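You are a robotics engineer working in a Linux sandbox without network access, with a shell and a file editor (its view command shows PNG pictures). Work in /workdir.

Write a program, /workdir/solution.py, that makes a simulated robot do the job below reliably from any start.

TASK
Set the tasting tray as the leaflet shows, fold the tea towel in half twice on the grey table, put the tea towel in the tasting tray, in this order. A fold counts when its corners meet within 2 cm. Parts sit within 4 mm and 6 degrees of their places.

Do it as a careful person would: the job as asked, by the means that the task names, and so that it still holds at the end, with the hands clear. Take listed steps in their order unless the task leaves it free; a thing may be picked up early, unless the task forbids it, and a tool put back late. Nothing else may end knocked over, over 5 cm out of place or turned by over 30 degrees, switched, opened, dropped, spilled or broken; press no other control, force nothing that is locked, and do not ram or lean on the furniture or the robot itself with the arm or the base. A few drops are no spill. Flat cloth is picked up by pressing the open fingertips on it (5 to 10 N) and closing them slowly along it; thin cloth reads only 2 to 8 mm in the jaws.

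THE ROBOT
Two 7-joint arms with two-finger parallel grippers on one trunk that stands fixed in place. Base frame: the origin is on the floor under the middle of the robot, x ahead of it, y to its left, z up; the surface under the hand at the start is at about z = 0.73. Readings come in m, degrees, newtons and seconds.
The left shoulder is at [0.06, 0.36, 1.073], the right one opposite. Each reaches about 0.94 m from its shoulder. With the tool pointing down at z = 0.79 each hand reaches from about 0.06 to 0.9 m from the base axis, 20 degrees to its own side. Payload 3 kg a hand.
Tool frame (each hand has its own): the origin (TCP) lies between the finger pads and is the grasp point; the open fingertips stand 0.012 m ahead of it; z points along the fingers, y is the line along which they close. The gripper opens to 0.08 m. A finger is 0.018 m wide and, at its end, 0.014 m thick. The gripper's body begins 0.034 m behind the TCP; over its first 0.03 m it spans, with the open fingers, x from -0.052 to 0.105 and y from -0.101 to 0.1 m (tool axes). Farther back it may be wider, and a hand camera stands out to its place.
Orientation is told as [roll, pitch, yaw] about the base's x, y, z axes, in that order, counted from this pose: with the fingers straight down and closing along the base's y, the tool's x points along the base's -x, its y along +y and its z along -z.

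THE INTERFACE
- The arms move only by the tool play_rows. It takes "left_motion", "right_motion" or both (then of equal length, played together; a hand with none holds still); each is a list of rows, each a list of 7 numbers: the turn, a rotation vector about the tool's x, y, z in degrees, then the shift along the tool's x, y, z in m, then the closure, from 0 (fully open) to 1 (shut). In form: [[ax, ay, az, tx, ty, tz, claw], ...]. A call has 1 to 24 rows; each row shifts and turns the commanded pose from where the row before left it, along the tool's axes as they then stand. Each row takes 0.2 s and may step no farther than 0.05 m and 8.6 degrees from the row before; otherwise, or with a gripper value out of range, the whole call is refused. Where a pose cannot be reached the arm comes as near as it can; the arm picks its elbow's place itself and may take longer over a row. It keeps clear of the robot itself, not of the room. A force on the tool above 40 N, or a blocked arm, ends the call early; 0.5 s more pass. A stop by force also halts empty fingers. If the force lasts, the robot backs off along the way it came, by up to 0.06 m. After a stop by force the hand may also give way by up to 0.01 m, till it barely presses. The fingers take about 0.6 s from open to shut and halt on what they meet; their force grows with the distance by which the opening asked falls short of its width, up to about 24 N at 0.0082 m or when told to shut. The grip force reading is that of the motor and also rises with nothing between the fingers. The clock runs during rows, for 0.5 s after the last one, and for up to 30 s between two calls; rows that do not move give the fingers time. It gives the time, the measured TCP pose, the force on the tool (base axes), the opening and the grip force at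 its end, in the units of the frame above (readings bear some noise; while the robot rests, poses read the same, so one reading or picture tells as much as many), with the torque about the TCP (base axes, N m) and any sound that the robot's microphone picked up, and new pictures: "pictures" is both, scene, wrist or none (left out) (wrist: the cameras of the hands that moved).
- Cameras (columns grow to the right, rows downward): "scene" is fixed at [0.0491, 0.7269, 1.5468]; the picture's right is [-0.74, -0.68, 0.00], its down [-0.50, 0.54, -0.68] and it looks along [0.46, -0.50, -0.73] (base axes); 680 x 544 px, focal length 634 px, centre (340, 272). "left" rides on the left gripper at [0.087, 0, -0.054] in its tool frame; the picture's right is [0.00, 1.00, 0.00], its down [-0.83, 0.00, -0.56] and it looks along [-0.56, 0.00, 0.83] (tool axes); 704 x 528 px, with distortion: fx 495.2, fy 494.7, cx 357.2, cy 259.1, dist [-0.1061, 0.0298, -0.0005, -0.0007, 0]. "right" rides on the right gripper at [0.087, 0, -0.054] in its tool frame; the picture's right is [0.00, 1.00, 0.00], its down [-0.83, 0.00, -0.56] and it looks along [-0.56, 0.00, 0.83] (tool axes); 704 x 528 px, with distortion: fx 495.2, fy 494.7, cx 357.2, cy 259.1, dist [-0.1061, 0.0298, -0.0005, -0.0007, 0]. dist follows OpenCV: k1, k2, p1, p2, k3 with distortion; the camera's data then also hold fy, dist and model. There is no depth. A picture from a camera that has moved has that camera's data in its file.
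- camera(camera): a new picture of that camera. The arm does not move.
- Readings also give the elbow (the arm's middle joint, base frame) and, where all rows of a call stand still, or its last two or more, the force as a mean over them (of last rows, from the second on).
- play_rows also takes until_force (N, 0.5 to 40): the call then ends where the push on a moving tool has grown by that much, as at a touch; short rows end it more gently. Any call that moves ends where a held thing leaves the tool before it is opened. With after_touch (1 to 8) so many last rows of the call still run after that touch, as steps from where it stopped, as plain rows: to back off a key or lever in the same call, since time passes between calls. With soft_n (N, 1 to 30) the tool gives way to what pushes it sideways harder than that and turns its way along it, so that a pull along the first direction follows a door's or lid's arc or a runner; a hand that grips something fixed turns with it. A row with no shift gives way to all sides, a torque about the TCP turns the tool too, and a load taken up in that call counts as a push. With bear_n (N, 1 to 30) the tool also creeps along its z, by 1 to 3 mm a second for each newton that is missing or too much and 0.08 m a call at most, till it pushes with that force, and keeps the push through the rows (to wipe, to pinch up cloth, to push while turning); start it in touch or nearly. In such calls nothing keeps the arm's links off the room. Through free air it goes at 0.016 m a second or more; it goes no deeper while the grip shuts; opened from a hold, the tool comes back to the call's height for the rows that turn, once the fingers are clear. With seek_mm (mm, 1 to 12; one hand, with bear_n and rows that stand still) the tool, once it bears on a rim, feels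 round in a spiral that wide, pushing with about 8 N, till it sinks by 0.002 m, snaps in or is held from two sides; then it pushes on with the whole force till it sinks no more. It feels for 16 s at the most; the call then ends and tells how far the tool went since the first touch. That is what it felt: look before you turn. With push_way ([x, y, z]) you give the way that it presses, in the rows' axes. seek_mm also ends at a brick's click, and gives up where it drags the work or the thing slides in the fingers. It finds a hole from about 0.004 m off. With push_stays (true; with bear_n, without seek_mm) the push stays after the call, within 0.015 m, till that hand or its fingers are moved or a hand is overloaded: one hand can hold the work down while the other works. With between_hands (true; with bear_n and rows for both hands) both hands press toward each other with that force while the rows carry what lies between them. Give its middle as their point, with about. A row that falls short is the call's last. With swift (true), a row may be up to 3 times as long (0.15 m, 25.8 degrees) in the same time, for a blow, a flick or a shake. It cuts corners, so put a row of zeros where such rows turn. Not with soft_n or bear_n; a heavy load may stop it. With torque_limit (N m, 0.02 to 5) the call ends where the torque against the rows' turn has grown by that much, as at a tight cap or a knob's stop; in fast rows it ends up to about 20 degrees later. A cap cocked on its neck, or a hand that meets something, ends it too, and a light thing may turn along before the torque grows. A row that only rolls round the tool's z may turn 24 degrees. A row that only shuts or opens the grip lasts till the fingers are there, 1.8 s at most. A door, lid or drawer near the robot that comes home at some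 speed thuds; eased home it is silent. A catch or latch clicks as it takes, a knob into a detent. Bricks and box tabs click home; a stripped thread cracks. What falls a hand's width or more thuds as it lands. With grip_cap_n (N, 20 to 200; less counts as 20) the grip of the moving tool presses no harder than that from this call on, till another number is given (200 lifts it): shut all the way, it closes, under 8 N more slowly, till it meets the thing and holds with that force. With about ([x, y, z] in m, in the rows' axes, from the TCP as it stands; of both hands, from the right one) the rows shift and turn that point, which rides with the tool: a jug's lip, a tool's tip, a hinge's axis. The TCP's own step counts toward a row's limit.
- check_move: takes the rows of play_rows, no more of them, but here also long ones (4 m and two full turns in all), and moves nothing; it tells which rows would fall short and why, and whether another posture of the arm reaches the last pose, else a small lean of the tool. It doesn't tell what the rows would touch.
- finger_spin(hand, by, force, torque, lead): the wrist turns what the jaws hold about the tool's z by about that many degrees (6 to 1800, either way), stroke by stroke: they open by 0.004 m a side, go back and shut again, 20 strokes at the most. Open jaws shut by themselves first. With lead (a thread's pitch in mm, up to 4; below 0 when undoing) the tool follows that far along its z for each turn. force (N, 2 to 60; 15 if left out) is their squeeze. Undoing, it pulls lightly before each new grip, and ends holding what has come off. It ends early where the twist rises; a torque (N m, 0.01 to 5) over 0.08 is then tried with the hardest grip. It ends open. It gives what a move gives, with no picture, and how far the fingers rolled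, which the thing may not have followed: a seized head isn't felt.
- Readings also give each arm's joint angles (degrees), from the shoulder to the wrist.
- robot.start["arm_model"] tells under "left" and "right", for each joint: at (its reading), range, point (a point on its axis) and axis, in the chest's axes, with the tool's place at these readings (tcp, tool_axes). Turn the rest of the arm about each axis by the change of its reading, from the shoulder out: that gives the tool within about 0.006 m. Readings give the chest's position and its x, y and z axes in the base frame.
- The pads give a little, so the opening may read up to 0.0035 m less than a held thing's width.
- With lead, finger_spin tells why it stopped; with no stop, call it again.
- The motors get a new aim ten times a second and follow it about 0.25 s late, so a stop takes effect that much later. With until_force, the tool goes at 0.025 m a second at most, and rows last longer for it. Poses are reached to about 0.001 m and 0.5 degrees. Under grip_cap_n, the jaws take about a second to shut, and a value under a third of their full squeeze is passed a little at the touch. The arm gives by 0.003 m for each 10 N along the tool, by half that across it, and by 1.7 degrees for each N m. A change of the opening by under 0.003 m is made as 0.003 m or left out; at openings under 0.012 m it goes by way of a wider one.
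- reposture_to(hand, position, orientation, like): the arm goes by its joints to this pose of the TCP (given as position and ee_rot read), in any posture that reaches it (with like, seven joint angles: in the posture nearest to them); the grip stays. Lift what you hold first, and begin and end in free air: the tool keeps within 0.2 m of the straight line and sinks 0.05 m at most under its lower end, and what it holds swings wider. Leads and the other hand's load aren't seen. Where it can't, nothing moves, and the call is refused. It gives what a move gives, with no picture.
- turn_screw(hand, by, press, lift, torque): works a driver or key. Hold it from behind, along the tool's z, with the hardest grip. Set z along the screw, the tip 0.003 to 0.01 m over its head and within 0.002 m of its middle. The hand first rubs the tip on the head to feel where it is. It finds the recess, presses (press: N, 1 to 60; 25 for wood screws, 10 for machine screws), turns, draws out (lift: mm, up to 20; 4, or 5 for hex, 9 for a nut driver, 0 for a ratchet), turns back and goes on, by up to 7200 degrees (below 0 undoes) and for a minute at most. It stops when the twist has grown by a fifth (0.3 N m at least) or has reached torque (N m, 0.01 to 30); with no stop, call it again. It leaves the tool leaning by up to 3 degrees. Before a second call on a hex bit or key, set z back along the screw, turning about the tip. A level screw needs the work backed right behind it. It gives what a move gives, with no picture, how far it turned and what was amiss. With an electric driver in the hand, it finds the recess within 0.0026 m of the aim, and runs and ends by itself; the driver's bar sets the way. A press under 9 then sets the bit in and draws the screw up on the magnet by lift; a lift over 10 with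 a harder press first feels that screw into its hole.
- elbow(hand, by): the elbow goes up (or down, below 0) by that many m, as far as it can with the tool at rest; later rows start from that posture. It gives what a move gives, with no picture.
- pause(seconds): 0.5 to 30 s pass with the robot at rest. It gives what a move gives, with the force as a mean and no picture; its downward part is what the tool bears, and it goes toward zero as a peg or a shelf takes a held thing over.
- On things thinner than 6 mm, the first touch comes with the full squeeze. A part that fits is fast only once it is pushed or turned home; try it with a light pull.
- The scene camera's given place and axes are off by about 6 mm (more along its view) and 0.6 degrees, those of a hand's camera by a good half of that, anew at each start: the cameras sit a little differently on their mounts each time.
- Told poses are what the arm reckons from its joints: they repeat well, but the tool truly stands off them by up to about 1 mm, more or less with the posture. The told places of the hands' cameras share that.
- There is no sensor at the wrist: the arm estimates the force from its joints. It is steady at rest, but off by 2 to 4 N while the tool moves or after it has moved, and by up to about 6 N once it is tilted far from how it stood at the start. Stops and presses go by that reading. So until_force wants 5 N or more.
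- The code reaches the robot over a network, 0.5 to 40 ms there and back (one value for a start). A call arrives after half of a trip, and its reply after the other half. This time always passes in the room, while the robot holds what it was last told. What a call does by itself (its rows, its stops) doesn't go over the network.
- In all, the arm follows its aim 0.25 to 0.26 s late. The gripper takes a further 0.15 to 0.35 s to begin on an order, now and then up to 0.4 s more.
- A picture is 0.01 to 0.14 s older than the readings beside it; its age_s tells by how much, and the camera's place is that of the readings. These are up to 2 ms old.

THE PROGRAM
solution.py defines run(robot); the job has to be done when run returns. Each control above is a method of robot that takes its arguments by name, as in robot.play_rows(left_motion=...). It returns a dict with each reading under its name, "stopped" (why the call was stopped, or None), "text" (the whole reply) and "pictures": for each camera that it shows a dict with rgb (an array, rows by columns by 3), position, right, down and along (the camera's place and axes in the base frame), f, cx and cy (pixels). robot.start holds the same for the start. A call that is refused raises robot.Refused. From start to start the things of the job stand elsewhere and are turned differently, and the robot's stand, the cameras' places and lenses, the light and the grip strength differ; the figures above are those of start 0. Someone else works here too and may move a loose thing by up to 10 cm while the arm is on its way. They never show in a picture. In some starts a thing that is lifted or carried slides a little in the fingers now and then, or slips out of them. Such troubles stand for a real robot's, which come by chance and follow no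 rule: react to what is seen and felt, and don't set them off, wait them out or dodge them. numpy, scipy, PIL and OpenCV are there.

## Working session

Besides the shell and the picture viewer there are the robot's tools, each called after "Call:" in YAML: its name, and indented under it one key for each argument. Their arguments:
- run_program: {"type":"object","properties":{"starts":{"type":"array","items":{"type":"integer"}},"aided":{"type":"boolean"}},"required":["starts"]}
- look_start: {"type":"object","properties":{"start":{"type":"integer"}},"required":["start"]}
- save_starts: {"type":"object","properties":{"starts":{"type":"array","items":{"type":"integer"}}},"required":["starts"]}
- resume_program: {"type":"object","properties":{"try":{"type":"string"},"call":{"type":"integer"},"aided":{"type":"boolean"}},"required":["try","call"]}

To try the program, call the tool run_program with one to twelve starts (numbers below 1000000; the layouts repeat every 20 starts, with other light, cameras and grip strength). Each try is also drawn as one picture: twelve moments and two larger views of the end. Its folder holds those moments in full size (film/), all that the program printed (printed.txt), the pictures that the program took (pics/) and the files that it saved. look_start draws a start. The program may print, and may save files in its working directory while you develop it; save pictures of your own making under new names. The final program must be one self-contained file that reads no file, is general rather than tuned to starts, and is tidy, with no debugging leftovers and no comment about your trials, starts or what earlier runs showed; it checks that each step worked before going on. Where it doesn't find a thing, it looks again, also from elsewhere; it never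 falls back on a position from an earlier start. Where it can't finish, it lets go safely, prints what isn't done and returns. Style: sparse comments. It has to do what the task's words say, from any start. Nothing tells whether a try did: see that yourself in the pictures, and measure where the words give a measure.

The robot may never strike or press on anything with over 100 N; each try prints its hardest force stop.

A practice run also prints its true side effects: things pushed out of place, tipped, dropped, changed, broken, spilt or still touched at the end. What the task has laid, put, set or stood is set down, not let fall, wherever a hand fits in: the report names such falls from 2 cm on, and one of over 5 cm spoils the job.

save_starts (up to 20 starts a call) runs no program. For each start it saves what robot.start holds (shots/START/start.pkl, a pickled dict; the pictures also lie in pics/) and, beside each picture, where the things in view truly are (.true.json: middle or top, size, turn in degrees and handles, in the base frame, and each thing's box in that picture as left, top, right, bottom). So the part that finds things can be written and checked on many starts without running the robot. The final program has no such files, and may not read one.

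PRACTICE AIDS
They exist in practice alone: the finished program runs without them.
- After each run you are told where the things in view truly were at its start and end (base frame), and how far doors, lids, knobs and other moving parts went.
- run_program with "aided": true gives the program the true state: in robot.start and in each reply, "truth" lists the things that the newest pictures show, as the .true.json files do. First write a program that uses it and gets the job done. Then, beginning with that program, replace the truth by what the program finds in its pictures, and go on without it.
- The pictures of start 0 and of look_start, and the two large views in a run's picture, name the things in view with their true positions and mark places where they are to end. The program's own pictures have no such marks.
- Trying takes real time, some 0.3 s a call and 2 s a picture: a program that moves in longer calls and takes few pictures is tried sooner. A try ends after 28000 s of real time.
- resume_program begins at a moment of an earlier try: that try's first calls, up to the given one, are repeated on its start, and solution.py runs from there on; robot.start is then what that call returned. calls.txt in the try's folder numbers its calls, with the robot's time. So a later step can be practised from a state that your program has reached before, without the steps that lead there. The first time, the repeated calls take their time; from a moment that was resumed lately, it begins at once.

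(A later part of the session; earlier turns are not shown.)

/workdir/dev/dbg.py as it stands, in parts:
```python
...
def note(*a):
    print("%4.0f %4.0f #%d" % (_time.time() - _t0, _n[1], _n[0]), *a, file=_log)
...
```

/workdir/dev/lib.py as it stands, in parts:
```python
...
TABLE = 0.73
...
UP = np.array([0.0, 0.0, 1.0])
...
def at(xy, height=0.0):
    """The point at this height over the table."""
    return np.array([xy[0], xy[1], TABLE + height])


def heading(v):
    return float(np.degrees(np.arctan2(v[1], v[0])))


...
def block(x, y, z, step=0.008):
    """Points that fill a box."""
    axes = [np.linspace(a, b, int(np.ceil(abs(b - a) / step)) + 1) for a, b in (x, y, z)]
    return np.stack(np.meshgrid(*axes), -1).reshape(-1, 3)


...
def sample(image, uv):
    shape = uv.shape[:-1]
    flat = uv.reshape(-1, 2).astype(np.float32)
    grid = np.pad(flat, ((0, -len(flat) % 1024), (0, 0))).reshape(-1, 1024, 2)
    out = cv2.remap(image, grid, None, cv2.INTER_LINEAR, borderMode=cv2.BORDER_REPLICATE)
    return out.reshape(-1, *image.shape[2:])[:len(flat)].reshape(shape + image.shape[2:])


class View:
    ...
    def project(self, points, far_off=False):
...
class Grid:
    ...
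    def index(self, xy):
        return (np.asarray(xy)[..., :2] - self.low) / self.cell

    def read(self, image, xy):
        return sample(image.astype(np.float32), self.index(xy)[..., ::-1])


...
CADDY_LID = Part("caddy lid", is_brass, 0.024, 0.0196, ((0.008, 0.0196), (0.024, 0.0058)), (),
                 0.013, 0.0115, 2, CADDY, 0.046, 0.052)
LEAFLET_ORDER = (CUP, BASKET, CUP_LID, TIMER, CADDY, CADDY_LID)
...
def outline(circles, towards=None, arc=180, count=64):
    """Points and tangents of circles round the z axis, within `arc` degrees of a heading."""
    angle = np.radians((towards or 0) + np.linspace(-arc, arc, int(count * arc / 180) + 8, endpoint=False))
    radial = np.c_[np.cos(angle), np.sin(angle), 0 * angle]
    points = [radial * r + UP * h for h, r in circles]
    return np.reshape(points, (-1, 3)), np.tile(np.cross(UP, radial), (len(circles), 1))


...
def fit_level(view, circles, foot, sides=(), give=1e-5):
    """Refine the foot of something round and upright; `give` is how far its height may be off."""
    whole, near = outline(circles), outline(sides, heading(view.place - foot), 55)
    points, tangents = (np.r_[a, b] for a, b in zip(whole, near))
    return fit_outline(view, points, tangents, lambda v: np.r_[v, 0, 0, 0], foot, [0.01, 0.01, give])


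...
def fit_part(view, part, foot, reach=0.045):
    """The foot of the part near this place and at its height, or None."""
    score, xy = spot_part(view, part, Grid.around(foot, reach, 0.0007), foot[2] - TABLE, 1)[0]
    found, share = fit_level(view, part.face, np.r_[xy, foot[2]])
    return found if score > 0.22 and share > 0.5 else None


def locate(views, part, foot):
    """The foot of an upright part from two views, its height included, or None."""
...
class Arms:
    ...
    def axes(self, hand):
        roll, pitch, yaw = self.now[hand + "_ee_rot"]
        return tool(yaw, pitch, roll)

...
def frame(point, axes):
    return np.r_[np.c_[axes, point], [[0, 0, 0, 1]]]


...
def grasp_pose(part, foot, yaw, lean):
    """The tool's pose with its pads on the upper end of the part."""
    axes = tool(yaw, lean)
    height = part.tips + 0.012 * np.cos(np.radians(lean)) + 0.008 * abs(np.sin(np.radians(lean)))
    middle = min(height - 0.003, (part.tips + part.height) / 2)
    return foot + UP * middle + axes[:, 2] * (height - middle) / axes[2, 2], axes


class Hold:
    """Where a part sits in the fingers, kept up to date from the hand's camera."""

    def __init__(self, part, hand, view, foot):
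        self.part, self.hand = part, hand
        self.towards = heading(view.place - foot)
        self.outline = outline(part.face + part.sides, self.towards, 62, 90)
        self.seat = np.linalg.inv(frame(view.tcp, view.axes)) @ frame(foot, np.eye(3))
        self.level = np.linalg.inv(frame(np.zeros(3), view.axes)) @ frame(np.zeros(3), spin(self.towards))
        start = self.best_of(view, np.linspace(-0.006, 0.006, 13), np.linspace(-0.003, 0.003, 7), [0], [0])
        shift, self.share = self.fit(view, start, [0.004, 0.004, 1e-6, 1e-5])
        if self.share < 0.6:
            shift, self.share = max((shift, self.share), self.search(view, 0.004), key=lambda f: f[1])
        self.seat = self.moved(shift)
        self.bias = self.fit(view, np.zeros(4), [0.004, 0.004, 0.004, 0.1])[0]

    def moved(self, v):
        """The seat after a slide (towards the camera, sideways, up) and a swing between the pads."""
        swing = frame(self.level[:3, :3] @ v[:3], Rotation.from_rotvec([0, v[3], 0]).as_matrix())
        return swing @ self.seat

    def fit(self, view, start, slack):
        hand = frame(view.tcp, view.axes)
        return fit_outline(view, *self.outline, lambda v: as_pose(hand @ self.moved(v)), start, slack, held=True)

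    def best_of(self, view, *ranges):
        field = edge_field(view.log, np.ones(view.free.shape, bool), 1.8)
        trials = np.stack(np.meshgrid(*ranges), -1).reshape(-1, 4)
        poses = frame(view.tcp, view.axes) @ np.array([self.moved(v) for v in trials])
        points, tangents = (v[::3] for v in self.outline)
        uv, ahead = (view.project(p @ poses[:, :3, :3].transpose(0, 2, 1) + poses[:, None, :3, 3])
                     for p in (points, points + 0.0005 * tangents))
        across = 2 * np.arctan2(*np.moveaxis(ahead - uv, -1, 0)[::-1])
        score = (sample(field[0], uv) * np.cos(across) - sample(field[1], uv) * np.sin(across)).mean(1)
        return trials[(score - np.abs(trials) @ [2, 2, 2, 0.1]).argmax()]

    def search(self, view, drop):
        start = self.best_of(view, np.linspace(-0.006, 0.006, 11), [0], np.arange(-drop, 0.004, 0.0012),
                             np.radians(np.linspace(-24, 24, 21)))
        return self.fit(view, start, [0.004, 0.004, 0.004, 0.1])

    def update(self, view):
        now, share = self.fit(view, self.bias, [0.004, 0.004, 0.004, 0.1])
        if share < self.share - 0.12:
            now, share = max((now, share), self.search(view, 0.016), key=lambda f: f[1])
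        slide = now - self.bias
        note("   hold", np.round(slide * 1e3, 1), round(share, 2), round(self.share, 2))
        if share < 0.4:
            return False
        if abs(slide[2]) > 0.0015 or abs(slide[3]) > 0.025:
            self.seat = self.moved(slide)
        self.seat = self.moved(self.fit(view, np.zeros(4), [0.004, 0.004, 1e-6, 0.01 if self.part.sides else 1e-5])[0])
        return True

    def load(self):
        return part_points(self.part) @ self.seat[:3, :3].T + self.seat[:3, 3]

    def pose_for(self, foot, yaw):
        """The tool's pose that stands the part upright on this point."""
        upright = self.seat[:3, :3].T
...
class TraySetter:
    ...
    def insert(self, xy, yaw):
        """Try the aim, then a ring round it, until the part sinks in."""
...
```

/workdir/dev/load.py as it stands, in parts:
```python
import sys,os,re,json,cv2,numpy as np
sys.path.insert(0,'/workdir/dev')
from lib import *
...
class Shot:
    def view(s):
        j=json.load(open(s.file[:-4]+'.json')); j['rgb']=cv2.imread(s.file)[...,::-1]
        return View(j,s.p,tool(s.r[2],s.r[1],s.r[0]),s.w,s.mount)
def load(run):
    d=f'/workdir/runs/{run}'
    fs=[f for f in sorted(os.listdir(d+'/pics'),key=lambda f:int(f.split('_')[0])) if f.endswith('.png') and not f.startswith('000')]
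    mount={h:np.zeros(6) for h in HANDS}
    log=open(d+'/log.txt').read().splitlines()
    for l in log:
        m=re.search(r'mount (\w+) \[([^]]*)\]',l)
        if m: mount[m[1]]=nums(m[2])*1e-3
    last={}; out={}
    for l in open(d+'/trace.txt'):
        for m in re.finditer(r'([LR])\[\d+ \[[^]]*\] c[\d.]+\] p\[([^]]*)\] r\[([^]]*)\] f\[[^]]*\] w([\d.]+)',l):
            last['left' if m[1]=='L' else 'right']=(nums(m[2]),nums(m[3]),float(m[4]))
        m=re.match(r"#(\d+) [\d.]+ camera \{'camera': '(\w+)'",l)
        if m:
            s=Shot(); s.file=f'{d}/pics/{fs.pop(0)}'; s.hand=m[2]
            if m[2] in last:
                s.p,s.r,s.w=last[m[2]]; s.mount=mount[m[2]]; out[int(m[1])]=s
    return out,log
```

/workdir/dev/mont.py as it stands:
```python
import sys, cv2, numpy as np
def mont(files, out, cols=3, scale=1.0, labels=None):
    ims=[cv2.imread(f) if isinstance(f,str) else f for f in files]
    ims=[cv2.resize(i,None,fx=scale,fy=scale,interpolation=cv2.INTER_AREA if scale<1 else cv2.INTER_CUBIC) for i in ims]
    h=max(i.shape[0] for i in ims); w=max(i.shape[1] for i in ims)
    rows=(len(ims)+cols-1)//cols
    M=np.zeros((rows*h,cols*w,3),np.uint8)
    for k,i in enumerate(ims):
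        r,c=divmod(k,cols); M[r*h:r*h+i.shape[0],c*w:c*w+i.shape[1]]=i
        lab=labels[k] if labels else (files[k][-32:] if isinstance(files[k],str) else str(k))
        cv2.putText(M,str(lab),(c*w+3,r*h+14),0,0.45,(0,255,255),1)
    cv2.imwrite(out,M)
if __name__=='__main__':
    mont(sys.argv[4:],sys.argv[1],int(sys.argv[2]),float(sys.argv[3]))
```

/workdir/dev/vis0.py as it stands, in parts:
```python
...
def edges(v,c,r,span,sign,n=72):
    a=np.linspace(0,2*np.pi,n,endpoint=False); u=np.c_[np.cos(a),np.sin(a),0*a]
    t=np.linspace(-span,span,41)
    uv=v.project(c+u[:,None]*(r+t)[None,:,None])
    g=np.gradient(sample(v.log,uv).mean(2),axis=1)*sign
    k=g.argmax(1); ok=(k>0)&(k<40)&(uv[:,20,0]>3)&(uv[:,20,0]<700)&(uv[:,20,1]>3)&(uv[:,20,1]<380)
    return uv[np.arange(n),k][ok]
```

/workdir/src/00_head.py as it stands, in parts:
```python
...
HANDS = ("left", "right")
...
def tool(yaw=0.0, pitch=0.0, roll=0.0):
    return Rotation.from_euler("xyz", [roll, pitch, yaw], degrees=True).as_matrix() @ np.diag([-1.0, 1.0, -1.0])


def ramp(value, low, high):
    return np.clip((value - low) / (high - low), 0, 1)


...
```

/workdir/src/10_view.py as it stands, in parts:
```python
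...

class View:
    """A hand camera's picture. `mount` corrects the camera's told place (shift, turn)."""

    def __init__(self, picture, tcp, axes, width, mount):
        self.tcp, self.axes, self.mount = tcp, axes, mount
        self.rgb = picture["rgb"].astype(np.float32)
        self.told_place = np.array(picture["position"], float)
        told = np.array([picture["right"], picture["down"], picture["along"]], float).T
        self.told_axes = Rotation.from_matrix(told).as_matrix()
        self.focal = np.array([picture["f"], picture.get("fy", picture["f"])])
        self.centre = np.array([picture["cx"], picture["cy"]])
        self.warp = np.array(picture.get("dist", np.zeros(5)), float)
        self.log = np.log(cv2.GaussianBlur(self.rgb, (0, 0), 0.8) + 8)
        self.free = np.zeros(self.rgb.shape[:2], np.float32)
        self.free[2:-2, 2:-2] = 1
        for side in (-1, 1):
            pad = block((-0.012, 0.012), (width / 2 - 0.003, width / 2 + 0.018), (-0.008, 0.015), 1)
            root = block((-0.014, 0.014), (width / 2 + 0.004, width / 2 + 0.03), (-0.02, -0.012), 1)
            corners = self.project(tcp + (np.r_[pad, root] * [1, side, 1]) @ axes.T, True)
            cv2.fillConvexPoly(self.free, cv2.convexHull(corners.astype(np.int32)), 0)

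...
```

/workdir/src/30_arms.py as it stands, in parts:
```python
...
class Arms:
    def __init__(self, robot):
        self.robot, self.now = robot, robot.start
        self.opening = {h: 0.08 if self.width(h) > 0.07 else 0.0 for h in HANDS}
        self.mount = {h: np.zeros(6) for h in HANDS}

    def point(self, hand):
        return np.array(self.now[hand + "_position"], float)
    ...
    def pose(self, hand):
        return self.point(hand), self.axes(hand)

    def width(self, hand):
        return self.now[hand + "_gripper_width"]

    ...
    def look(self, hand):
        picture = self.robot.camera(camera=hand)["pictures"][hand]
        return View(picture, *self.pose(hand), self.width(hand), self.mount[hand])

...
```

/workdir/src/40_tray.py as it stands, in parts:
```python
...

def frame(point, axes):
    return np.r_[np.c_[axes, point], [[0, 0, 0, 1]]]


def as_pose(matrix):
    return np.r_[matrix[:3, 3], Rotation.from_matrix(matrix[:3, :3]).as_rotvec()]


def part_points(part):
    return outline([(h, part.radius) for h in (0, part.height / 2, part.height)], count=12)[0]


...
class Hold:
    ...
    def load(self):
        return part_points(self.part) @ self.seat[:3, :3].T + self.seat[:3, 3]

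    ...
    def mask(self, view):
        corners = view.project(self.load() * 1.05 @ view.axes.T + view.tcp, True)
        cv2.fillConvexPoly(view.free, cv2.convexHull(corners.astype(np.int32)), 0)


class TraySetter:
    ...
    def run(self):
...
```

View /workdir/view/a.png

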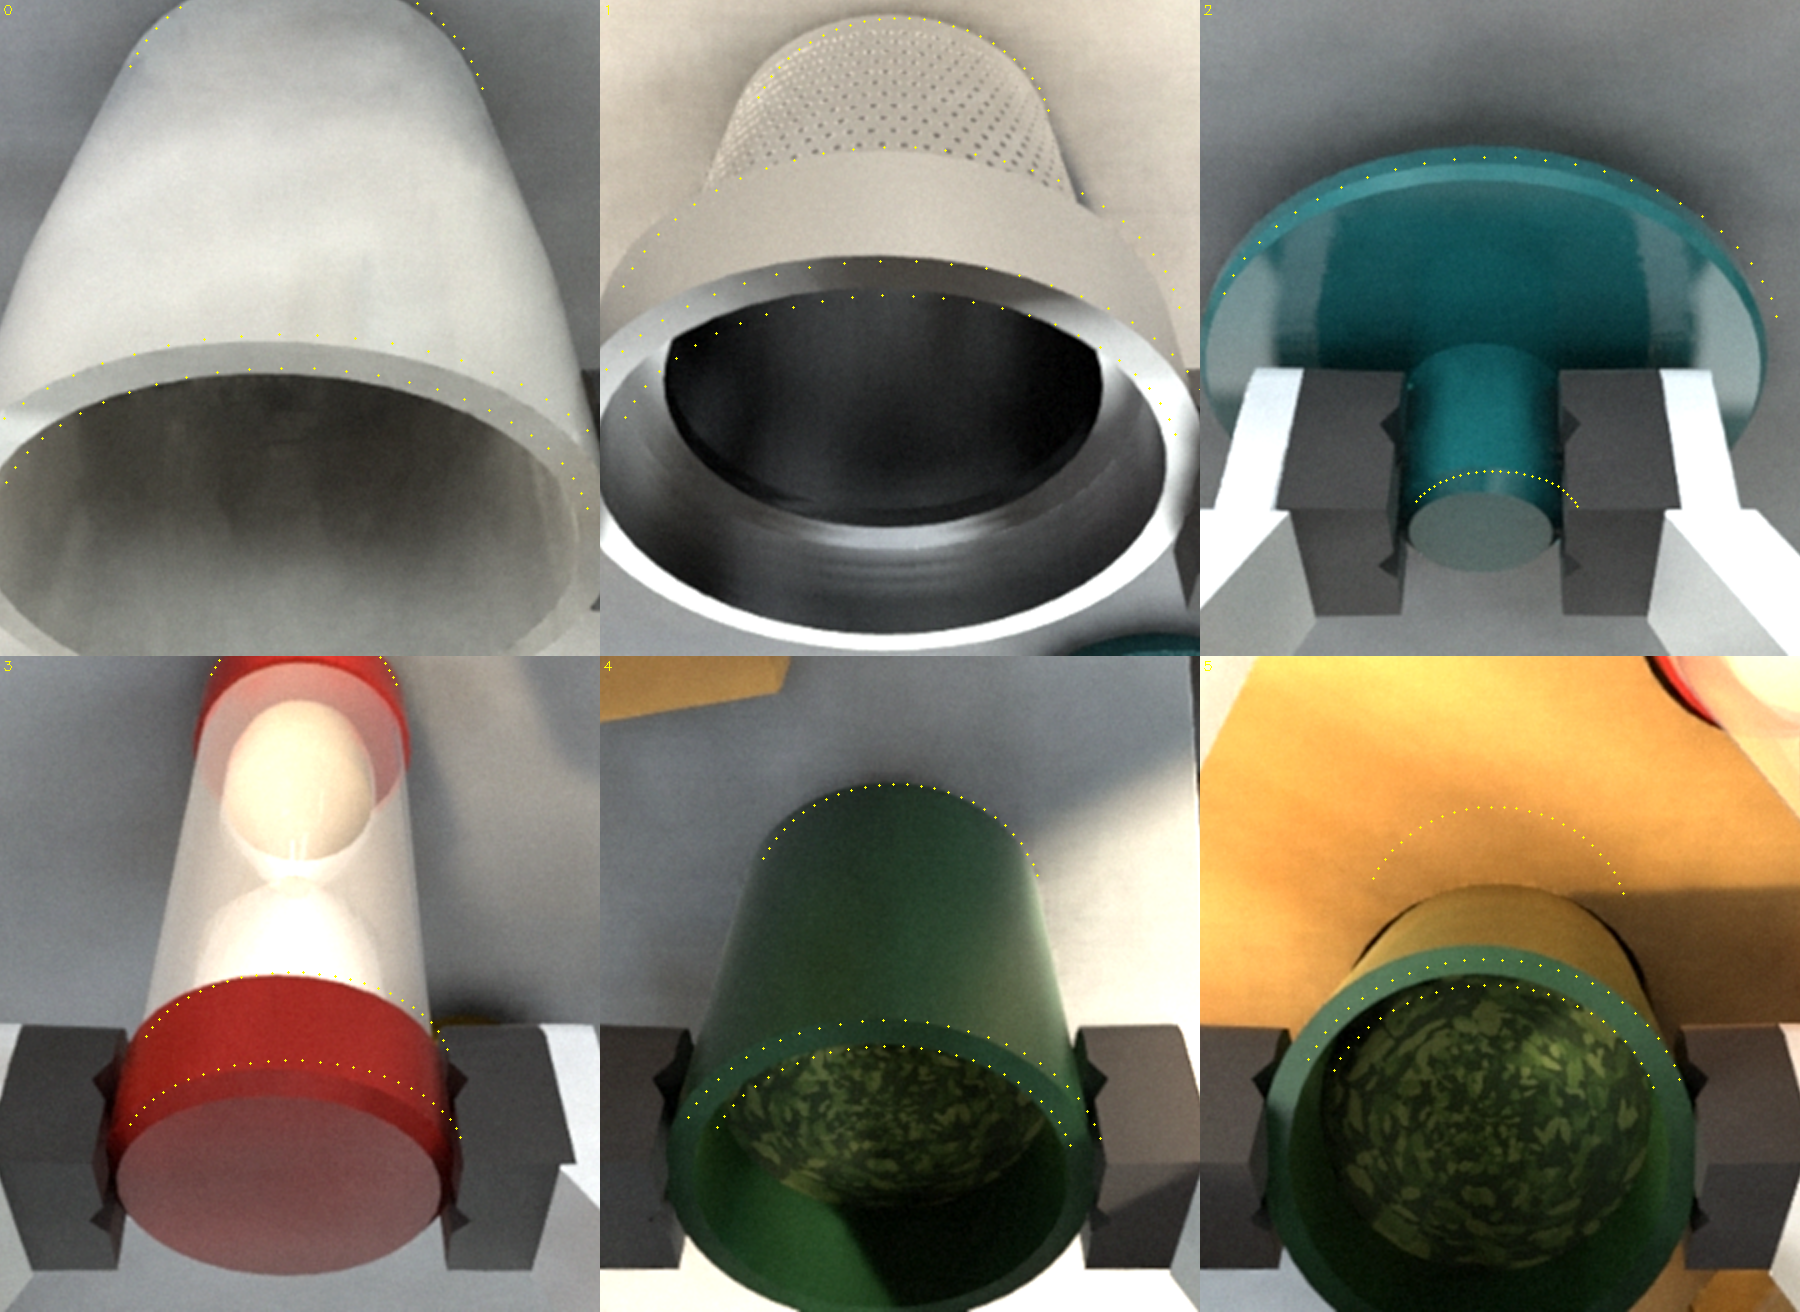

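```bash
cd /workdir && python3 - <<'EOF'
s=open('src/40_tray.py').read()
a=s.index("class Hold"); b=s.index("    def load(self):")
s=s[:a]+'''class Hold:
    """Where a part sits in the fingers. Its edges, as seen right after gripping, tell if it slides or swings."""

    def __init__(self, part, hand, view, foot):
        self.part, self.hand = part, hand
        self.points, self.tangents = outline(part.face + part.sides, heading(view.place - foot), 55, 60)
        self.down = view.axes.T @ -UP
        self.seat = np.linalg.inv(frame(view.tcp, view.axes)) @ frame(foot, np.eye(3))
        self.seat[1, 3] = 0
        nudges = [frame([x, y, 0], np.eye(3)) @ self.seat for x, y in block((-0.003, 0.003), (-0.003, 0.003), (0, 0), 0.0004)[:, :2]]
        sharpness = self.profiles(view, nudges)[..., 4:9].max(-1).mean(-1)
        self.seat[1, 3] = nudges[sharpness.argmax()][1, 3]
        self.first, self.sharpness = self.seat, float(sharpness.max())
        self.edges = self.profiles(view, [self.seat])[0]
        self.edges -= self.edges.mean(-1, keepdims=True)

    def profiles(self, view, seats):
        """For each seat and each circle of the part, the mean edge strength across it."""
        poses = frame(view.tcp, view.axes) @ np.array(seats)
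        uv, ahead = (view.project(p @ poses[:, :3, :3].transpose(0, 2, 1) + poses[:, None, :3, 3])
                     for p in (self.points, self.points + 0.0005 * self.tangents))
        normal = (ahead - uv)[..., ::-1] * [1, -1] / (np.linalg.norm(ahead - uv, axis=-1, keepdims=True) + 1e-9)
        across = sample(view.log, uv[:, :, None] + normal[:, :, None] * np.linspace(-8.5, 8.5, 14)[:, None])
        slope = np.linalg.norm(np.diff(across, axis=2), axis=-1)
        return (slope / (slope + 0.06)).reshape(len(seats), len(self.part.face + self.part.sides), -1, 13).mean(2)

    def moved(self, slide, swing):
        return frame(slide * self.down, Rotation.from_euler("y", swing, degrees=True).as_matrix()) @ self.first

    def best(self, view, slides, swings):
        trials = [(slide, swing) for slide in slides for swing in swings]
        now = self.profiles(view, [self.moved(*t) for t in trials])
        now -= now.mean(-1, keepdims=True)
        match = (now * self.edges).sum((1, 2)) / np.sqrt((self.edges ** 2).sum() * np.maximum((now ** 2).sum((1, 2)), 0.5 * (self.edges ** 2).sum()))
        return float(match.max()), trials[match.argmax()]

    def update(self, view):
        """Follow a slide or a swing; returns whether the part still hangs straight."""
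        still = self.best(view, [-0.0003, 0, 0.0003], [0])[0]
        slid, (slide, _) = self.best(view, np.arange(-0.004, 0.014, 0.0003), [0])
        self.seat = self.moved(slide if slid > still + 0.15 else 0, 0)
        if max(still, slid) > 0.8:
            note("   hold", round(still, 2), round(slid, 2), round(slide * 1e3, 1))
            return True
        swung, motion = self.best(view, np.arange(-0.003, 0.012, 0.0006), np.arange(-30, 30.1, 1.2))
        note("   hold", round(still, 2), round(slid, 2), round(slide * 1e3, 1), round(swung, 2), round(motion[0] * 1e3, 1), round(motion[1], 1))
        if swung > max(still, slid) + 0.2:
            self.seat = self.moved(*motion)
            return abs(motion[1]) < 2.5
        return max(still, slid) > 0.35

'''+s[b:]
open('src/40_tray.py','w').write(s)
EOF
./mk; cat > /tmp/d.py <<'EOF'
import sys; sys.path.insert(0,'/workdir/dev')
from load import *
import lib
buf=[]
lib.note=lambda *a: buf.append(' '.join(str(x) for x in a[1:]))
for s in (0,1,2,3,4,5,9,11,12,13,16,18):
    S,log=load(f'009_start{s}'); ks=sorted(S)
    part=None; H=None; n=0
    print('==',s)
    for l in log:
        m=re.search(r'plan ([a-z ]+) \d',l)
        if m: part=[p for p in LEAFLET_ORDER if p.name==m[1]][0]
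        m=re.search(r'#(\d+)\s+grip',l)
        if m:
            if buf: print('   ',' | '.join(buf)); buf.clear()
            k=int(m[1]); v=S[k].view(); pre=S[ks[ks.index(k)-2]].view(); n=0
            f=fit_part(pre,part,at(v.tcp)); H=None
            if f is None or abs(v.tcp[2]-grasp_pose(part,f,0,0)[0][2])>0.004: continue
            f=fit_level(pre,part.face,f,part.sides)[0]
            H=Hold(part,'right',v,f); print('%-10s'%part.name,H.seat[:2,3]*1e3,'%.2f'%H.sharpness,end='')
        m=re.search(r'#(\d+)\s+hold',l)
        if m and H and n<4:
            n+=1; ok=H.update(S[int(m[1])].view()); buf[-1]+='' if ok else ' BAD'
    if buf: print('   ',' | '.join(buf)); buf.clear()
EOF
time python3 /tmp/d.py
```

```text
== 0
cup        [ 9.9 -1. ] 0.78    0.76 0.87 -0.4 | 0.8 0.85 -0.4
basket     [-0.2 -1.4] 0.70    -0.1 0.77 -1.0 0.77 -1.2 -0.0 | 0.19 0.78 -1.0 0.73 -1.2 -0.0
cup lid    [-0.2 -1. ] 0.78    0.91 0.94 -0.1 | 0.95 0.96 -0.1
sand timer [ 0.  -1.4] 0.73    0.45 0.47 -0.4 0.59 -1.8 -15.6 | 0.52 0.52 -0.1 0.66 1.2 6.0
caddy      [-6.4 -1.4] 0.77    0.05 0.25 14.0 0.45 10.8 -10.8 BAD | 0.07 0.37 -4.0 0.45 -0.0 -3.6
caddy lid  [-0.1 -1.4] 0.86    0.3 0.7 0.8 0.79 -0.6 -14.4 | 0.57 0.68 0.5 0.83 1.2 7.2
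== 1
cup        [-0.   0.2] 0.74    0.93 0.93 -0.1 | 0.91 0.91 -0.1
basket     [0.3 0.2] 0.73== 2
cup        [-0.1  0.2] 0.73    0.87 0.94 0.5 | 0.77 0.91 0.5
basket     [0.1 1. ] 0.73    0.92 0.89 -0.1 | 0.93 0.9 -0.4
cup lid    [0. 1.] 0.82    0.8 0.87 0.2 | 0.78 0.76 -0.1 0.81 -0.0 1.2 | 0.58 0.73 -3.4 0.75 0.6 7.2
sand timer [0. 1.] 0.75    0.42 0.96 1.1 | 0.53 0.93 0.8
caddy      [-6.5  0.2] 0.63    0.34 0.83 1.7 | 0.08 0.75 1.7 0.83 1.8 1.2
caddy lid  [-0.9  1. ] 0.85    0.44 0.51 -0.4 0.68 -2.4 -18.0 | 0.09 0.6 -0.7 0.77 -2.4 -19.2 | 0.24 0.62 -0.7 0.77 -2.4 -19.2 | 0.19 0.47 2.0 0.7 -2.4 -19.2 BAD
caddy lid  [0.1 1.4] 0.82    -0.39 0.46 -1.3 0.64 -2.4 -8.4 | 0.11 0.52 -1.0 0.76 -3.0 -20.4 BAD
== 3
cup        [ 0.1 -1.4] 0.78    0.78 0.86 -0.4 | 0.92 0.91 -0.1
basket     [ 0.3 -1. ] 0.74    0.91 0.9 0.2 | 0.87 0.93 0.5
cup lid    [ 3. -1.] 0.80    0.96 0.92 -0.4 | 0.94 0.89 0.2 | 0.96 0.91 -0.1
sand timer [ 0.3 -0.6] 0.74    0.83 0.82 -0.4 | 0.94 0.92 -0.1
caddy      [-6.5 -1. ] 0.77    0.74 0.7 -0.4 0.71 -0.6 -1.2 | 0.28 0.35 14.0 0.54 3.6 8.4 BAD
caddy lid  [-0.4 -0.6] 0.87    0.86 0.89 -0.1 | 0.74 0.73 0.5 0.88 0.6 3.6
== 4
cup        [-0.6 -1.4] 0.79    0.97 0.95 0.2 | 0.71 0.91 0.5
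basket     [ 0.2 -1.4] 0.66    0.87 0.84 -0.1 | 0.87 0.88 0.2
cup lid    [-0.1 -1.4] 0.76    0.9 0.95 -0.4 | 0.76 0.86 -0.4 | 0.02 0.68 1.1 0.87 -1.2 -16.8 | -0.05 0.68 1.1 0.8 -1.2 -16.8
sand timer [-0. -1.] 0.71    0.84 0.85 -0.4 | 0.82 0.91 -0.7
caddy      [-6. -1.] 0.76    0.05 0.3 -4.0 0.68 -0.6 -4.8 BAD | 0.1 0.47 -3.4 0.72 -1.2 -3.6 BAD | 0.03 0.51 -3.7 0.86 -1.8 4.8 BAD
caddy lid  [-0.1 -1.8] 0.84    0.23 0.66 0.8 0.84 1.2 4.8 | 0.03 0.65 4.1 0.79 -0.0 -12.0 | 0.63 0.64 3.2 0.8 -1.2 -14.4
== 5
cup        [-0.3  0.2] 0.83    0.94 0.91 0.2 | 0.94 0.9 0.5
basket     [-0.4  0.2] 0.71    0.92 0.89 0.2 | 0.93 0.9 -0.4
cup lid    [-0.3 -0.2] 0.78    0.79 0.94 0.5 | 0.81 0.84 0.2
sand timer [-0.3  1. ] 0.72    -0.03 0.84 1.4 | -0.03 0.84 1.4
caddy      [12.8  0.2] 0.86    0.84 0.75 -0.1
caddy      [-6.3 -0.6] 0.77    -0.01 0.81 1.7 | -0.02 0.78 2.0 0.78 1.8 -0.0
caddy lid  [0.  0.2] 0.81    0.26 0.34 -0.7 0.7 -2.4 -16.8 BAD | 0.1 0.51 -1.0 0.72 -2.4 -16.8 BAD
== 9
cup        [-10.   1.] 0.72    0.96 0.97 0.2 | 0.94 0.92 0.5
basket     [-8.6 -0.2] 0.59    0.74 0.78 0.5 0.78 0.6 -0.0 | 0.74 0.85 0.8
cup lid    [-3.5  0.6] 0.73    0.32 0.92 1.1 | -0.66 0.83 1.7 | -0.01 0.89 2.3 | 0.35 0.81 3.2
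sand timer [-23.5   1. ] 0.75    0.65 0.64 -0.4 0.85 6.6 -26.4 BAD | 0.44 0.44 -0.1 0.81 6.6 -26.4 BAD
caddy      [-12.    0.6] 0.76    -0.06 0.51 11.3 0.51 11.4 -0.0 | -0.08 0.36 11.3 0.44 10.8 9.6
caddy lid  [-5.3  0.6] 0.85    0.79 0.9 0.8 | 0.88 0.9 -0.4
== 11
cup        [-24.4   1.4] 0.70    0.96 0.96 -0.4 | 0.89 0.93 -0.7
basket     [-15.4   1.4] 0.52    0.84 0.85 -0.4 | 0.82 0.85 0.5
cup lid    [-8.2  1. ] 0.81    0.94 0.95 -0.1 | 0.87 0.87 0.2
sand timer [-33.3   1. ] 0.70    0.69 0.92 1.1 | 0.83 0.86 0.5 | 0.71 0.83 0.8 | 0.91 0.91 0.2
caddy      [-16.4   1. ] 0.73    0.69 0.77 1.1 0.76 1.2 -0.0 | 0.64 0.65 0.2 0.64 -0.0 -0.0
caddy lid  [-7.6  1.4] 0.85    0.79 0.93 1.4 | 0.8 0.92 1.4
== 12
cup        [0.2 0.2] 0.81    0.03 0.87 11.6 | 0.03 0.83 12.2
basket     [0.7 1.4] 0.70    0.12 0.9 4.1 | 0.13 0.93 4.1
cup lid    [3.5 1. ] 0.83    0.96 0.92 -0.1 | 0.96 0.91 0.2
sand timer [-0.1  1.8] 0.71    0.93 0.95 0.5 | 0.89 0.92 0.5
caddy      [-6.7  1. ] 0.79    0.82 0.91 0.5 | 0.56 0.92 0.8 | 0.85 0.9 0.5 | 0.9 0.92 0.5
caddy lid  [0.4 1. ] 0.82    0.14 0.84 13.1 | 0.06 0.63 12.8 0.81 7.2 -30.0
== 13
cup        [0.3 0.2] 0.77    0.95 0.93 -0.4 | 0.88 0.91 -0.1
basket     [0.  0.2] 0.78    0.86 0.9 -0.1 | 0.92 0.92 0.2
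cup lid    [ 0.  -0.2] 0.82    0.92 0.95 0.2 | 0.95 0.93 -0.1
sand timer [-0.6 -0.2] 0.74    0.82 0.83 -0.1 | 0.61 0.62 -0.4 0.72 0.6 6.0
caddy      [-7.1  0.2] 0.76    0.33 0.35 -3.1 0.49 -0.6 -1.2 | 0.63 0.65 0.5 0.62 0.6 -0.0
caddy lid  [0.2 0.2] 0.88    0.87 0.87 0.2 | 0.8 0.8 0.2
== 16
cup        [-0.2 -1.4] 0.80    0.88 0.92 0.2 | 0.88 0.94 0.2
basket     [-0.2 -1.4] 0.74    0.88 0.91 -0.4 | 0.76 0.86 -0.7
cup lid    [ 0.4 -1.4] 0.84    -0.3 0.79 1.1 0.79 1.2 1.2 | -0.11 0.58 1.1 0.62 1.2 1.2 | -0.18 0.49 1.4 0.64 6.0 -30.0
sand timer [-0.4 -1.4] 0.69    0.44 0.82 -1.0 | 0.2 0.9 -1.0
caddy      [-6.4 -1. ] 0.77    -0.29 0.65 -1.9 0.87 -1.8 -1.2 | -0.2 0.77 -1.6 0.84 -1.8 -1.2
caddy lid  [ 0.4 -1.4] 0.85    0.2 0.49 3.5 0.7 -1.2 -13.2 BAD | 0.09 0.27 -1.0 0.66 -3.0 21.6 BAD
caddy lid  [-0.5 -1.4] 0.86    0.33 0.49 3.2 0.71 -1.2 -16.8 BAD | 0.3 0.43 2.9 0.72 -1.2 -16.8 BAD | 0.18 0.29 2.9 0.74 -3.0 26.4 BAD | 0.24 0.31 3.5 0.7 -2.4 28.8 BAD
caddy lid  [ 0.1 -1.8] 0.85    0.08 0.21 3.5 0.55 -1.2 -15.6 BAD | 0.05 0.33 3.8 0.51 -0.6 -16.8 BAD
caddy lid  [ 0.8 -1.4] 0.86    0.26 0.32 3.2 0.62 -1.8 -16.8 BAD | 0.21 0.39 2.9 0.63 -1.8 -16.8 BAD
== 18
cup        [ 0.3 -0.6] 0.82    0.96 0.98 -0.4 | 0.96 0.93 -0.1
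basket     [-0.4 -0.6] 0.67    0.91 0.88 -0.4 | 0.9 0.91 0.2
cup lid    [-0.4 -0.6] 0.77    0.95 0.94 0.2 | 0.92 0.96 0.2
sand timer [ 0.1 -1. ] 0.76    0.71 0.89 -0.7 | 0.82 0.96 -0.7
caddy      [-6.8  1. ] 0.69    0.17 0.28 3.8 0.48 5.4 -1.2 BAD | 0.06 0.21 4.1 0.56 11.4 8.4 BAD
real	0m27.800s
user	0m25.722s
sys	0m2.161s
```

```bash
cd /workdir && python3 - <<'EOF'
s=open('src/10_view.py').read()
s=s.replace('''class View:
    """A hand camera's picture. `mount` corrects the camera's told place (shift, turn)."""

    def __init__(self, picture, tcp, axes, width, mount):
        self.tcp, self.axes, self.mount = tcp, axes, mount
        self.rgb = picture["rgb"].astype(np.float32)
        self.told_place = np.array(picture["position"], float)
        told = np.array([picture["right"], picture["down"], picture["along"]], float).T
        self.told_axes = Rotation.from_matrix(told).as_matrix()
''','''def camera_frame(picture):
    axes = np.array([picture["right"], picture["down"], picture["along"]], float).T
    return frame(np.array(picture["position"], float), Rotation.from_matrix(axes).as_matrix())


class View:
    """A hand camera's picture. `lens` is the camera's told frame on the tool; `mount` corrects it (shift, turn)."""

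    def __init__(self, picture, lens, width, mount):
        told = camera_frame(picture)
        self.hand = told @ np.linalg.inv(lens)
        self.told_place, self.told_axes, self.mount = told[:3, 3], told[:3, :3], mount
        self.rgb = picture["rgb"].astype(np.float32)
''')
s=s.replace("corners = self.project(tcp + (np.r_[pad, root] * [1, side, 1]) @ axes.T, True)","corners = self.project(carried(self.hand, np.r_[pad, root] * [1, side, 1]), True)")
open('src/10_view.py','w').write(s)
s=open('src/00_head.py').read()
s=s.replace('''def ramp(''','''def frame(point, axes):
    return np.r_[np.c_[axes, point], [[0, 0, 0, 1]]]


def carried(matrix, points):
    return points @ matrix[:3, :3].T + matrix[:3, 3]


def ramp(''')
open('src/00_head.py','w').write(s)
s=open('src/30_arms.py').read()
s=s.replace('''        self.mount = {h: np.zeros(6) for h in HANDS}
''','''        self.mount = {h: np.zeros(6) for h in HANDS}
        self.lens = {h: np.linalg.inv(frame(*self.pose(h))) @ camera_frame(self.now["pictures"][h]) for h in HANDS}
''')
s=s.replace("return View(picture, *self.pose(hand), self.width(hand), self.mount[hand])","return View(picture, self.lens[hand], self.width(hand), self.mount[hand])")
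open('src/30_arms.py','w').write(s)
s=open('src/40_tray.py').read()
a=s.index("def frame("); b=s.index("def part_points")
s=s[:a]+s[b:]
s=s.replace("self.down = view.axes.T @ -UP","self.down = -view.hand[2, :3]")
s=s.replace("np.linalg.inv(frame(view.tcp, view.axes))","np.linalg.inv(view.hand)").replace("frame(view.tcp, view.axes) @ np.array(seats)","view.hand @ np.array(seats)")
s=s.replace("return part_points(self.part) @ self.seat[:3, :3].T + self.seat[:3, 3]","return carried(self.seat, part_points(self.part))")
s=s.replace("view.project(self.load() * 1.05 @ view.axes.T + view.tcp, True)","view.project(carried(view.hand, self.load() * 1.05), True)")
open('src/40_tray.py','w').write(s)
s=open('dev/load.py').read()
s=s.replace("return View(j,s.p,tool(s.r[2],s.r[1],s.r[0]),s.w,s.mount)","v=View(j,s.lens,s.w,s.mount); v.tcp=v.hand[:3,3]; v.axes=v.hand[:3,:3]; return v")
s=s.replace("    last={}; out={}","""    last={}; out={}
    import pickle
    k=int(run.split('start')[1])
    if os.path.exists(d+'/lens.pkl'): lens=pickle.load(open(d+'/lens.pkl','rb'))
    else:
        class R: start=pickle.load(open(f'/workdir/shots/{k}/start.pkl','rb'))
        lens=Arms(R).lens""").replace("s.mount=mount[m[2]];","s.mount=mount[m[2]]; s.lens=lens[m[2]];")
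open('dev/load.py','w').write(s)
EOF
./mk; python3 /tmp/d.py | grep -E "==|caddy  |timer|cup lid"; python3 -c "
import sys; sys.path.insert(0,'/workdir/dev')
from load import *
np.set_printoptions(precision=4)
for k in (0,1,2,3): print(load(f'009_start{k}')[0].popitem()[1].lens[:3].ravel())"
```

```text
== 0
cup lid    [-0.5 -1. ] 0.78    0.97 0.94 -0.1 | 0.97 0.93 -0.1
sand timer [ 0.1 -1.4] 0.72    0.92 0.9 -0.1 | 0.95 0.93 -0.1
caddy      [-7.3 -1. ] 0.77    0.88 0.9 -0.1 | 0.93 0.93 -0.1
== 1
basket     [0.3 0.2] 0.73== 2
cup lid    [0.  0.6] 0.81    0.85 0.83 -0.1 | 0.78 0.75 -0.1 0.78 -0.0 -0.0 | 0.38 0.73 -3.4 0.7 -3.0 3.6
sand timer [-0.1  0.2] 0.75    0.93 0.92 -0.1 | 0.97 0.95 -0.1
caddy      [-6.4  1. ] 0.63    0.83 0.83 -0.1 | 0.83 0.83 -0.1
== 3
cup lid    [ 2.9 -0.6] 0.80    0.96 0.92 -0.1 | 0.96 0.91 -0.1 | 0.97 0.96 -0.1
sand timer [ 0.1 -0.6] 0.74    0.92 0.92 -0.1 | 0.95 0.95 -0.1
caddy      [-6.5 -0.6] 0.77    0.94 0.94 -0.1 | 0.95 0.94 -0.1
== 4
cup lid    [-0.2 -1.4] 0.77    0.95 0.93 -0.1 | 0.93 0.9 -0.1 | -0.25 0.66 1.4 0.81 0.6 -6.0 | -0.38 0.66 1.4 0.82 0.6 -6.0
sand timer [ 0.3 -1. ] 0.71    0.92 0.9 -0.1 | 0.97 0.95 -0.1
caddy      [-8.  -1.4] 0.75    0.95 0.95 -0.1 | 0.95 0.95 -0.1 | 0.97 0.96 -0.1
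== 5
cup lid    [-0.1  0.2] 0.79    0.95 0.9 -0.1 | 0.91 0.86 -0.1
sand timer [-0.3  0.6] 0.73    0.92 0.91 -0.1 | 0.94 0.92 -0.1
caddy      [12.7  0.2] 0.86    0.89 0.76 -0.1
caddy      [-6.5 -0.2] 0.78    0.93 0.93 -0.1 | 0.97 0.96 -0.1
== 9
cup lid    [-3.3  1. ] 0.72    0.47 0.9 0.8 | 0.43 0.87 0.8 | -0.28 0.82 1.7 | -0.21 0.77 2.3 0.91 1.8 -3.6
sand timer [-23.6   1. ] 0.75    0.96 0.95 -0.1 | 0.89 0.88 -0.1
caddy      [-11.9   0.2] 0.75    -0.05 0.96 11.3 | -0.06 0.88 11.6
== 11
cup lid    [-8.6  1. ] 0.81    0.94 0.94 -0.1 | 0.89 0.88 -0.1
sand timer [-33.8   1.4] 0.69    0.95 0.94 0.2 | 0.89 0.89 -0.1 | 0.9 0.89 -0.1 | 0.92 0.92 -0.1
caddy      [-16.7   1. ] 0.74    0.98 0.98 -0.1 | 0.93 0.93 0.2
== 12
cup lid    [3.7 1. ] 0.83    0.98 0.93 -0.1 | 0.99 0.94 -0.1
sand timer [-0.2  1.8] 0.71    0.93 0.92 -0.1 | 0.96 0.96 -0.1
caddy      [-7.3  1.4] 0.79    0.92 0.91 -0.1 | 0.97 0.95 -0.1 | 0.95 0.93 0.2 | 0.96 0.94 0.2
== 13
cup lid    [0.4 0.2] 0.82    0.98 0.94 -0.1 | 0.99 0.95 -0.1
sand timer [-0.3 -0.2] 0.74    0.91 0.9 -0.1 | 0.97 0.95 -0.1
caddy      [-7.1  0.2] 0.76    0.91 0.9 -0.1 | 0.93 0.92 -0.1
== 16
cup lid    [ 1.3 -1.4] 0.84    0.88 0.83 -0.1 | 0.81 0.8 0.2 | 0.72 0.69 -0.1 0.76 -0.0 1.2
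sand timer [-0.3 -1.4] 0.69    0.9 0.88 -0.1 | 0.96 0.93 -0.1
caddy      [-6.5 -1.4] 0.78    0.93 0.93 -0.1 | 0.92 0.91 -0.1
== 18
cup lid    [ 0.  -0.6] 0.78    0.97 0.94 -0.1 | 0.97 0.95 -0.1
sand timer [ 0.3 -0.6] 0.76    0.94 0.93 -0.1 | 0.98 0.96 -0.1
caddy      [-6.2 -0.6] 0.69    -0.26 0.86 3.8 | -0.28 0.8 3.8 0.91 4.2 1.2
[ 0.0002 -0.8261 -0.5635  0.0857  1.      0.      0.0004 -0.0008 -0.0003 -0.5635  0.8261 -0.0543]
[ 0.0015 -0.8268 -0.5625  0.088   1.      0.0007  0.0017  0.0004 -0.001  -0.5625  0.8268 -0.0547]
[-0.0012 -0.8281 -0.5606  0.0858  1.     -0.0017  0.0003  0.0005 -0.0012 -0.5606  0.8281 -0.0538]
[ 0.0007 -0.828  -0.5608  0.0857  1.     -0.0001  0.0013 -0.0008 -0.0012 -0.5608  0.828  -0.0543]
```

```bash
cd /workdir && for p in cup basket "cup lid" "sand timer" caddy "caddy lid"; do echo "== $p"; for s in 0 1 2 3 4 5 9 11 12 13 16 18; do echo -n "$s:"; grep -h "inspect $p \[" runs/009_start$s/log.txt | head -3 | sed 's/.*\[/[/' | tr -d '\n'; echo -n "  "; done; echo; done
```

```text
== cup
0:[-1.7  0.3  1.5]  1:[-0.9 -0.7  0.3]  2:[0.5 0.4 0.3]  3:[-0.5  0.2  1. ]  4:[ 0.2 -4.1  2.3]  5:[-0.2  0.4  0.7]  9:[-0.3 -0.3  1.7]  11:[ 0.3 -0.2 -0.4]  12:[ 0.7 -0.6  0.6]  13:[-1.1  0.1  1. ]  16:[-0.2  0.6  1.2]  18:[-0.4 -0.4  0.4]  
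== basket
0:[-0.8  0.8  0.5]  1:  2:[ 0.4  1.  -0.5]  3:[-0.9 -0.1  0.4]  4:[-0.5 -1.   3.2]  5:[-1.2 -0.2  0.8]  9:[ 0.2 -0.4 -0.3]  11:[0.8 0.7 0.4]  12:[-1.2 -0.2  0.2]  13:[-0.9  0.2  1.1]  16:[-0.4  0.4  1. ]  18:[0.2 0.1 0.1]  
== cup lid
0:[-0.5  0.1  0.8]  1:  2:[-0.5  0.2 -0.2]  3:[-2.1  0.1 -0.1]  4:[-2.2  2.4 -1.6]  5:[ 1.2  0.7 -0.3]  9:[-1.3  0.3 -0.5]  11:[ 0.1 -0.9  0.2]  12:[-2.3  0.4 -0.4]  13:[ 0.3  0.9 -0.6]  16:[-0.3  0.4 -0.7]  18:[-1.8  0.4 -1.5]  
== sand timer
0:[0.1 0.8 1.4]  1:  2:[-0.7 -0.6  0.4]  3:[ 0.5 -0.  -0.1]  4:[0.9 0.1 1.5]  5:[-0.3 -0.8  0.9]  9:[-0.3  0.1 -0.1]  11:[-0.  -0.5  2.3]  12:[-0.1 -0.9  0.1]  13:[-1.4 -0.3  0.6]  16:[-0.1  1.1  1.3]  18:[ 0.1  0.6 -0.1]  
== caddy
0:[-0.3 -0.3  1.9]  1:  2:[ 0.3 -0.   0.6]  3:[-1.3 -0.6  0.6]  4:[-5.5  8.   2.7][ 0.9 -0.1  0.2]  5:[-4.1  9.2  1.9][ 0.3 -0.9  0.6]  9:[-0.6  0.4  1. ]  11:[ 0.1 -0.2 -2.4]  12:[-1.   0.6  0.7]  13:[-0.6  0.   0.4]  16:[-0.5  0.4  0.8]  18:[  4.3  -4.6 -50.3][  7.1  -6.4 -43.9][ 8.9 -9.7  1.4]  
== caddy lid
0:[-4.4 -8.9  9.2][-0.9  0.8  2.3]  1:  2:[-0.6 -2.   5. ][ 0.3 -3.7  5.8][ 0.3 -4.2  6. ]  3:[-5.5 -6.9  7.6][-0.1  0.5  1. ]  4:[ 0.1 -1.3  0.7]  5:[-1.2 -1.7  2.1]  9:[-0.5 -0.2  1.6]  11:[ 0.1  1.4 -2.2]  12:[-0.3  0.6  1. ]  13:[-1.2 -1.9  5.2][-0.8 -1.4  2.3]  16:[-1.4 -2.8  5.1][-3.2 -8.2  7.5][-1.4 -2.6  6.1]  18:  
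```

```bash
cd /workdir && cat > /tmp/d.py <<'EOF'
import sys; sys.path.insert(0,'/workdir/dev')
from load import *
ims=[];lab=[]
for s in (0,2,3,4,5,9,11,12,13,16,18):
    S,log=load(f'009_start{s}'); ks=sorted(S); n=0
    for l in log:
        m=re.search(r'#(\d+)\s+inspect ([a-z ]+) \[(.*)\]',l)
        if not m or 'lid' not in m[2]: continue
        n+=1
        if n>3: break
        part=[p for p in LEAFLET_ORDER if p.name==m[2]][0]
        k=int(m[1]); V=[S[ks[ks.index(k)-1]].view(),S[k].view()]
        v=V[1]; c=v.place+v.pose()[1][:,2]*0.19; 
        f=locate(V,part,np.r_[c[:2],TABLE+part.seat])
        if f is None: print(s,part.name,None); continue
        o=[]
        for v in V:
            g,sh=fit_level(v,part.face,f)
            d,sh1=fit_level(v,part.face[:1],f); kn,sh2=fit_level(v,part.face[1:],d)
            o.append('sh %.2f %.2f %.2f %s'%(sh,sh1,sh2,(kn-d)[:2]*1e3))
        print(s,part.name,m[3],'|',*o)
        if part is CADDY_LID:
            for v in V:
                u=v.project(f+UP*0.01).astype(int); ims.append(cv2.resize(v.rgb[u[1]-75:u[1]+75,u[0]-75:u[0]+75,::-1].astype(np.uint8),None,fx=1.4,fy=1.4)); lab.append(str(s))
mont(ims,'view/a.png',8,1,lab)
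EOF
python3 /tmp/d.py
```

```text
0 cup lid -0.5  0.1  0.8 | sh 0.94 1.00 0.93 [-1.3  0. ] sh 0.85 0.83 0.97 [-0.3  0.2]
0 caddy lid -4.4 -8.9  9.2 | sh 0.85 0.97 0.89 [-0.1 -0.7] sh 0.83 0.69 1.00 [-0.4 -0.4]
0 caddy lid -0.9  0.8  2.3 | sh 0.85 0.86 0.89 [-0.6  0.5] sh 0.79 0.51 0.99 [-0.1  0.3]
2 cup lid -0.5  0.2 -0.2 | sh 0.96 1.00 0.96 [-0.3 -0.1] sh 0.97 0.99 1.00 [-0.3 -0. ]
2 caddy lid -0.6 -2.   5.  | sh 0.53 0.57 0.49 [ 0.9 -0.9] sh 0.69 0.71 0.78 [0.5 1.5]
2 caddy lid  0.3 -3.7  5.8 | sh 0.53 0.62 0.58 [0.5 1.6] sh 0.75 0.67 0.82 [-0.   0.3]
3 cup lid -2.1  0.1 -0.1 | sh 0.99 0.99 0.99 [-0.5 -0.1] sh 0.91 0.94 0.99 [-0.5  0.4]
3 caddy lid -5.5 -6.9  7.6 | sh 0.92 1.00 0.94 [ 0.2 -0.4] sh 0.77 0.67 1.00 [-0.5 -0.1]
3 caddy lid -0.1  0.5  1.  | sh 0.85 0.93 0.76 [-0.1 -0.4] sh 0.60 0.54 0.97 [-0.6 -0.1]
4 cup lid -2.2  2.4 -1.6 | sh 0.98 0.94 1.00 [-0.3 -0.2] sh 0.99 0.96 1.00 [-0.1  0.2]
4 caddy lid  0.1 -1.3  0.7 | sh 0.92 0.99 0.81 [ 0.2 -0.3] sh 0.65 0.61 0.90 [ 0.3 -0.1]
5 cup lid  1.2  0.7 -0.3 | sh 0.99 0.99 1.00 [-0.2  0. ] sh 0.99 0.97 1.00 [-0.3  0.1]
5 caddy lid -1.2 -1.7  2.1 | sh 0.62 0.67 0.76 [1.3 2.1] sh 0.69 0.85 0.56 [1.  0.8]
9 cup lid -1.3  0.3 -0.5 | sh 0.97 1.00 1.00 [-0.4 -0.1] sh 0.87 0.90 0.90 [-0.2  0. ]
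9 caddy lid -0.5 -0.2  1.6 | sh 0.93 0.86 0.92 [ 0.4 -0.4] sh 0.77 0.58 0.96 [ 0.6 -0.1]
11 cup lid  0.1 -0.9  0.2 | sh 0.94 0.96 0.96 [-0.6 -0.1] sh 0.95 0.97 0.85 [-0.4 -0. ]
11 caddy lid  0.1  1.4 -2.2 | sh 0.90 0.90 0.92 [-0.6 -0.1] sh 0.93 0.88 1.00 [-0.1  0.1]
12 cup lid -2.3  0.4 -0.4 | sh 1.00 0.99 1.00 [-0.4  0.1] sh 0.89 0.94 1.00 [-0.9 -0.1]
12 caddy lid -0.3  0.6  1.  | sh 0.84 0.89 0.83 [ 0.1 -0. ] sh 0.78 0.71 0.83 [-0.3  0.1]
13 cup lid  0.3  0.9 -0.6 | sh 0.97 0.99 0.97 [-0.6  0. ] sh 0.97 0.96 1.00 [-0.3 -0. ]
13 caddy lid -1.2 -1.9  5.2 | sh 0.53 0.60 0.62 [0.9 2.1] sh 0.72 0.58 0.68 [0.6 0.3]
13 caddy lid -0.8 -1.4  2.3 | sh 0.90 0.93 0.85 [-0.  -0.3] sh 0.81 0.51 0.97 [ 0.6 -0.5]
16 cup lid -0.3  0.4 -0.7 | sh 0.90 0.99 0.86 [-0.9  0.3] sh 0.86 0.97 0.85 [ 0.3 -0.3]
16 caddy lid -1.4 -2.8  5.1 | sh 0.64 0.65 0.74 [ 0.6 -1.2] sh 0.81 0.65 0.83 [-0.3  0.4]
16 caddy lid -3.2 -8.2  7.5 | sh 0.62 0.76 0.69 [-0.7  1.3] sh 0.86 0.93 0.68 [-0.3  1.1]
18 cup lid -1.8  0.4 -1.5 | sh 0.97 1.00 0.99 [-1. -0.] sh 1.00 1.00 1.00 [-0.4  0.2]
```

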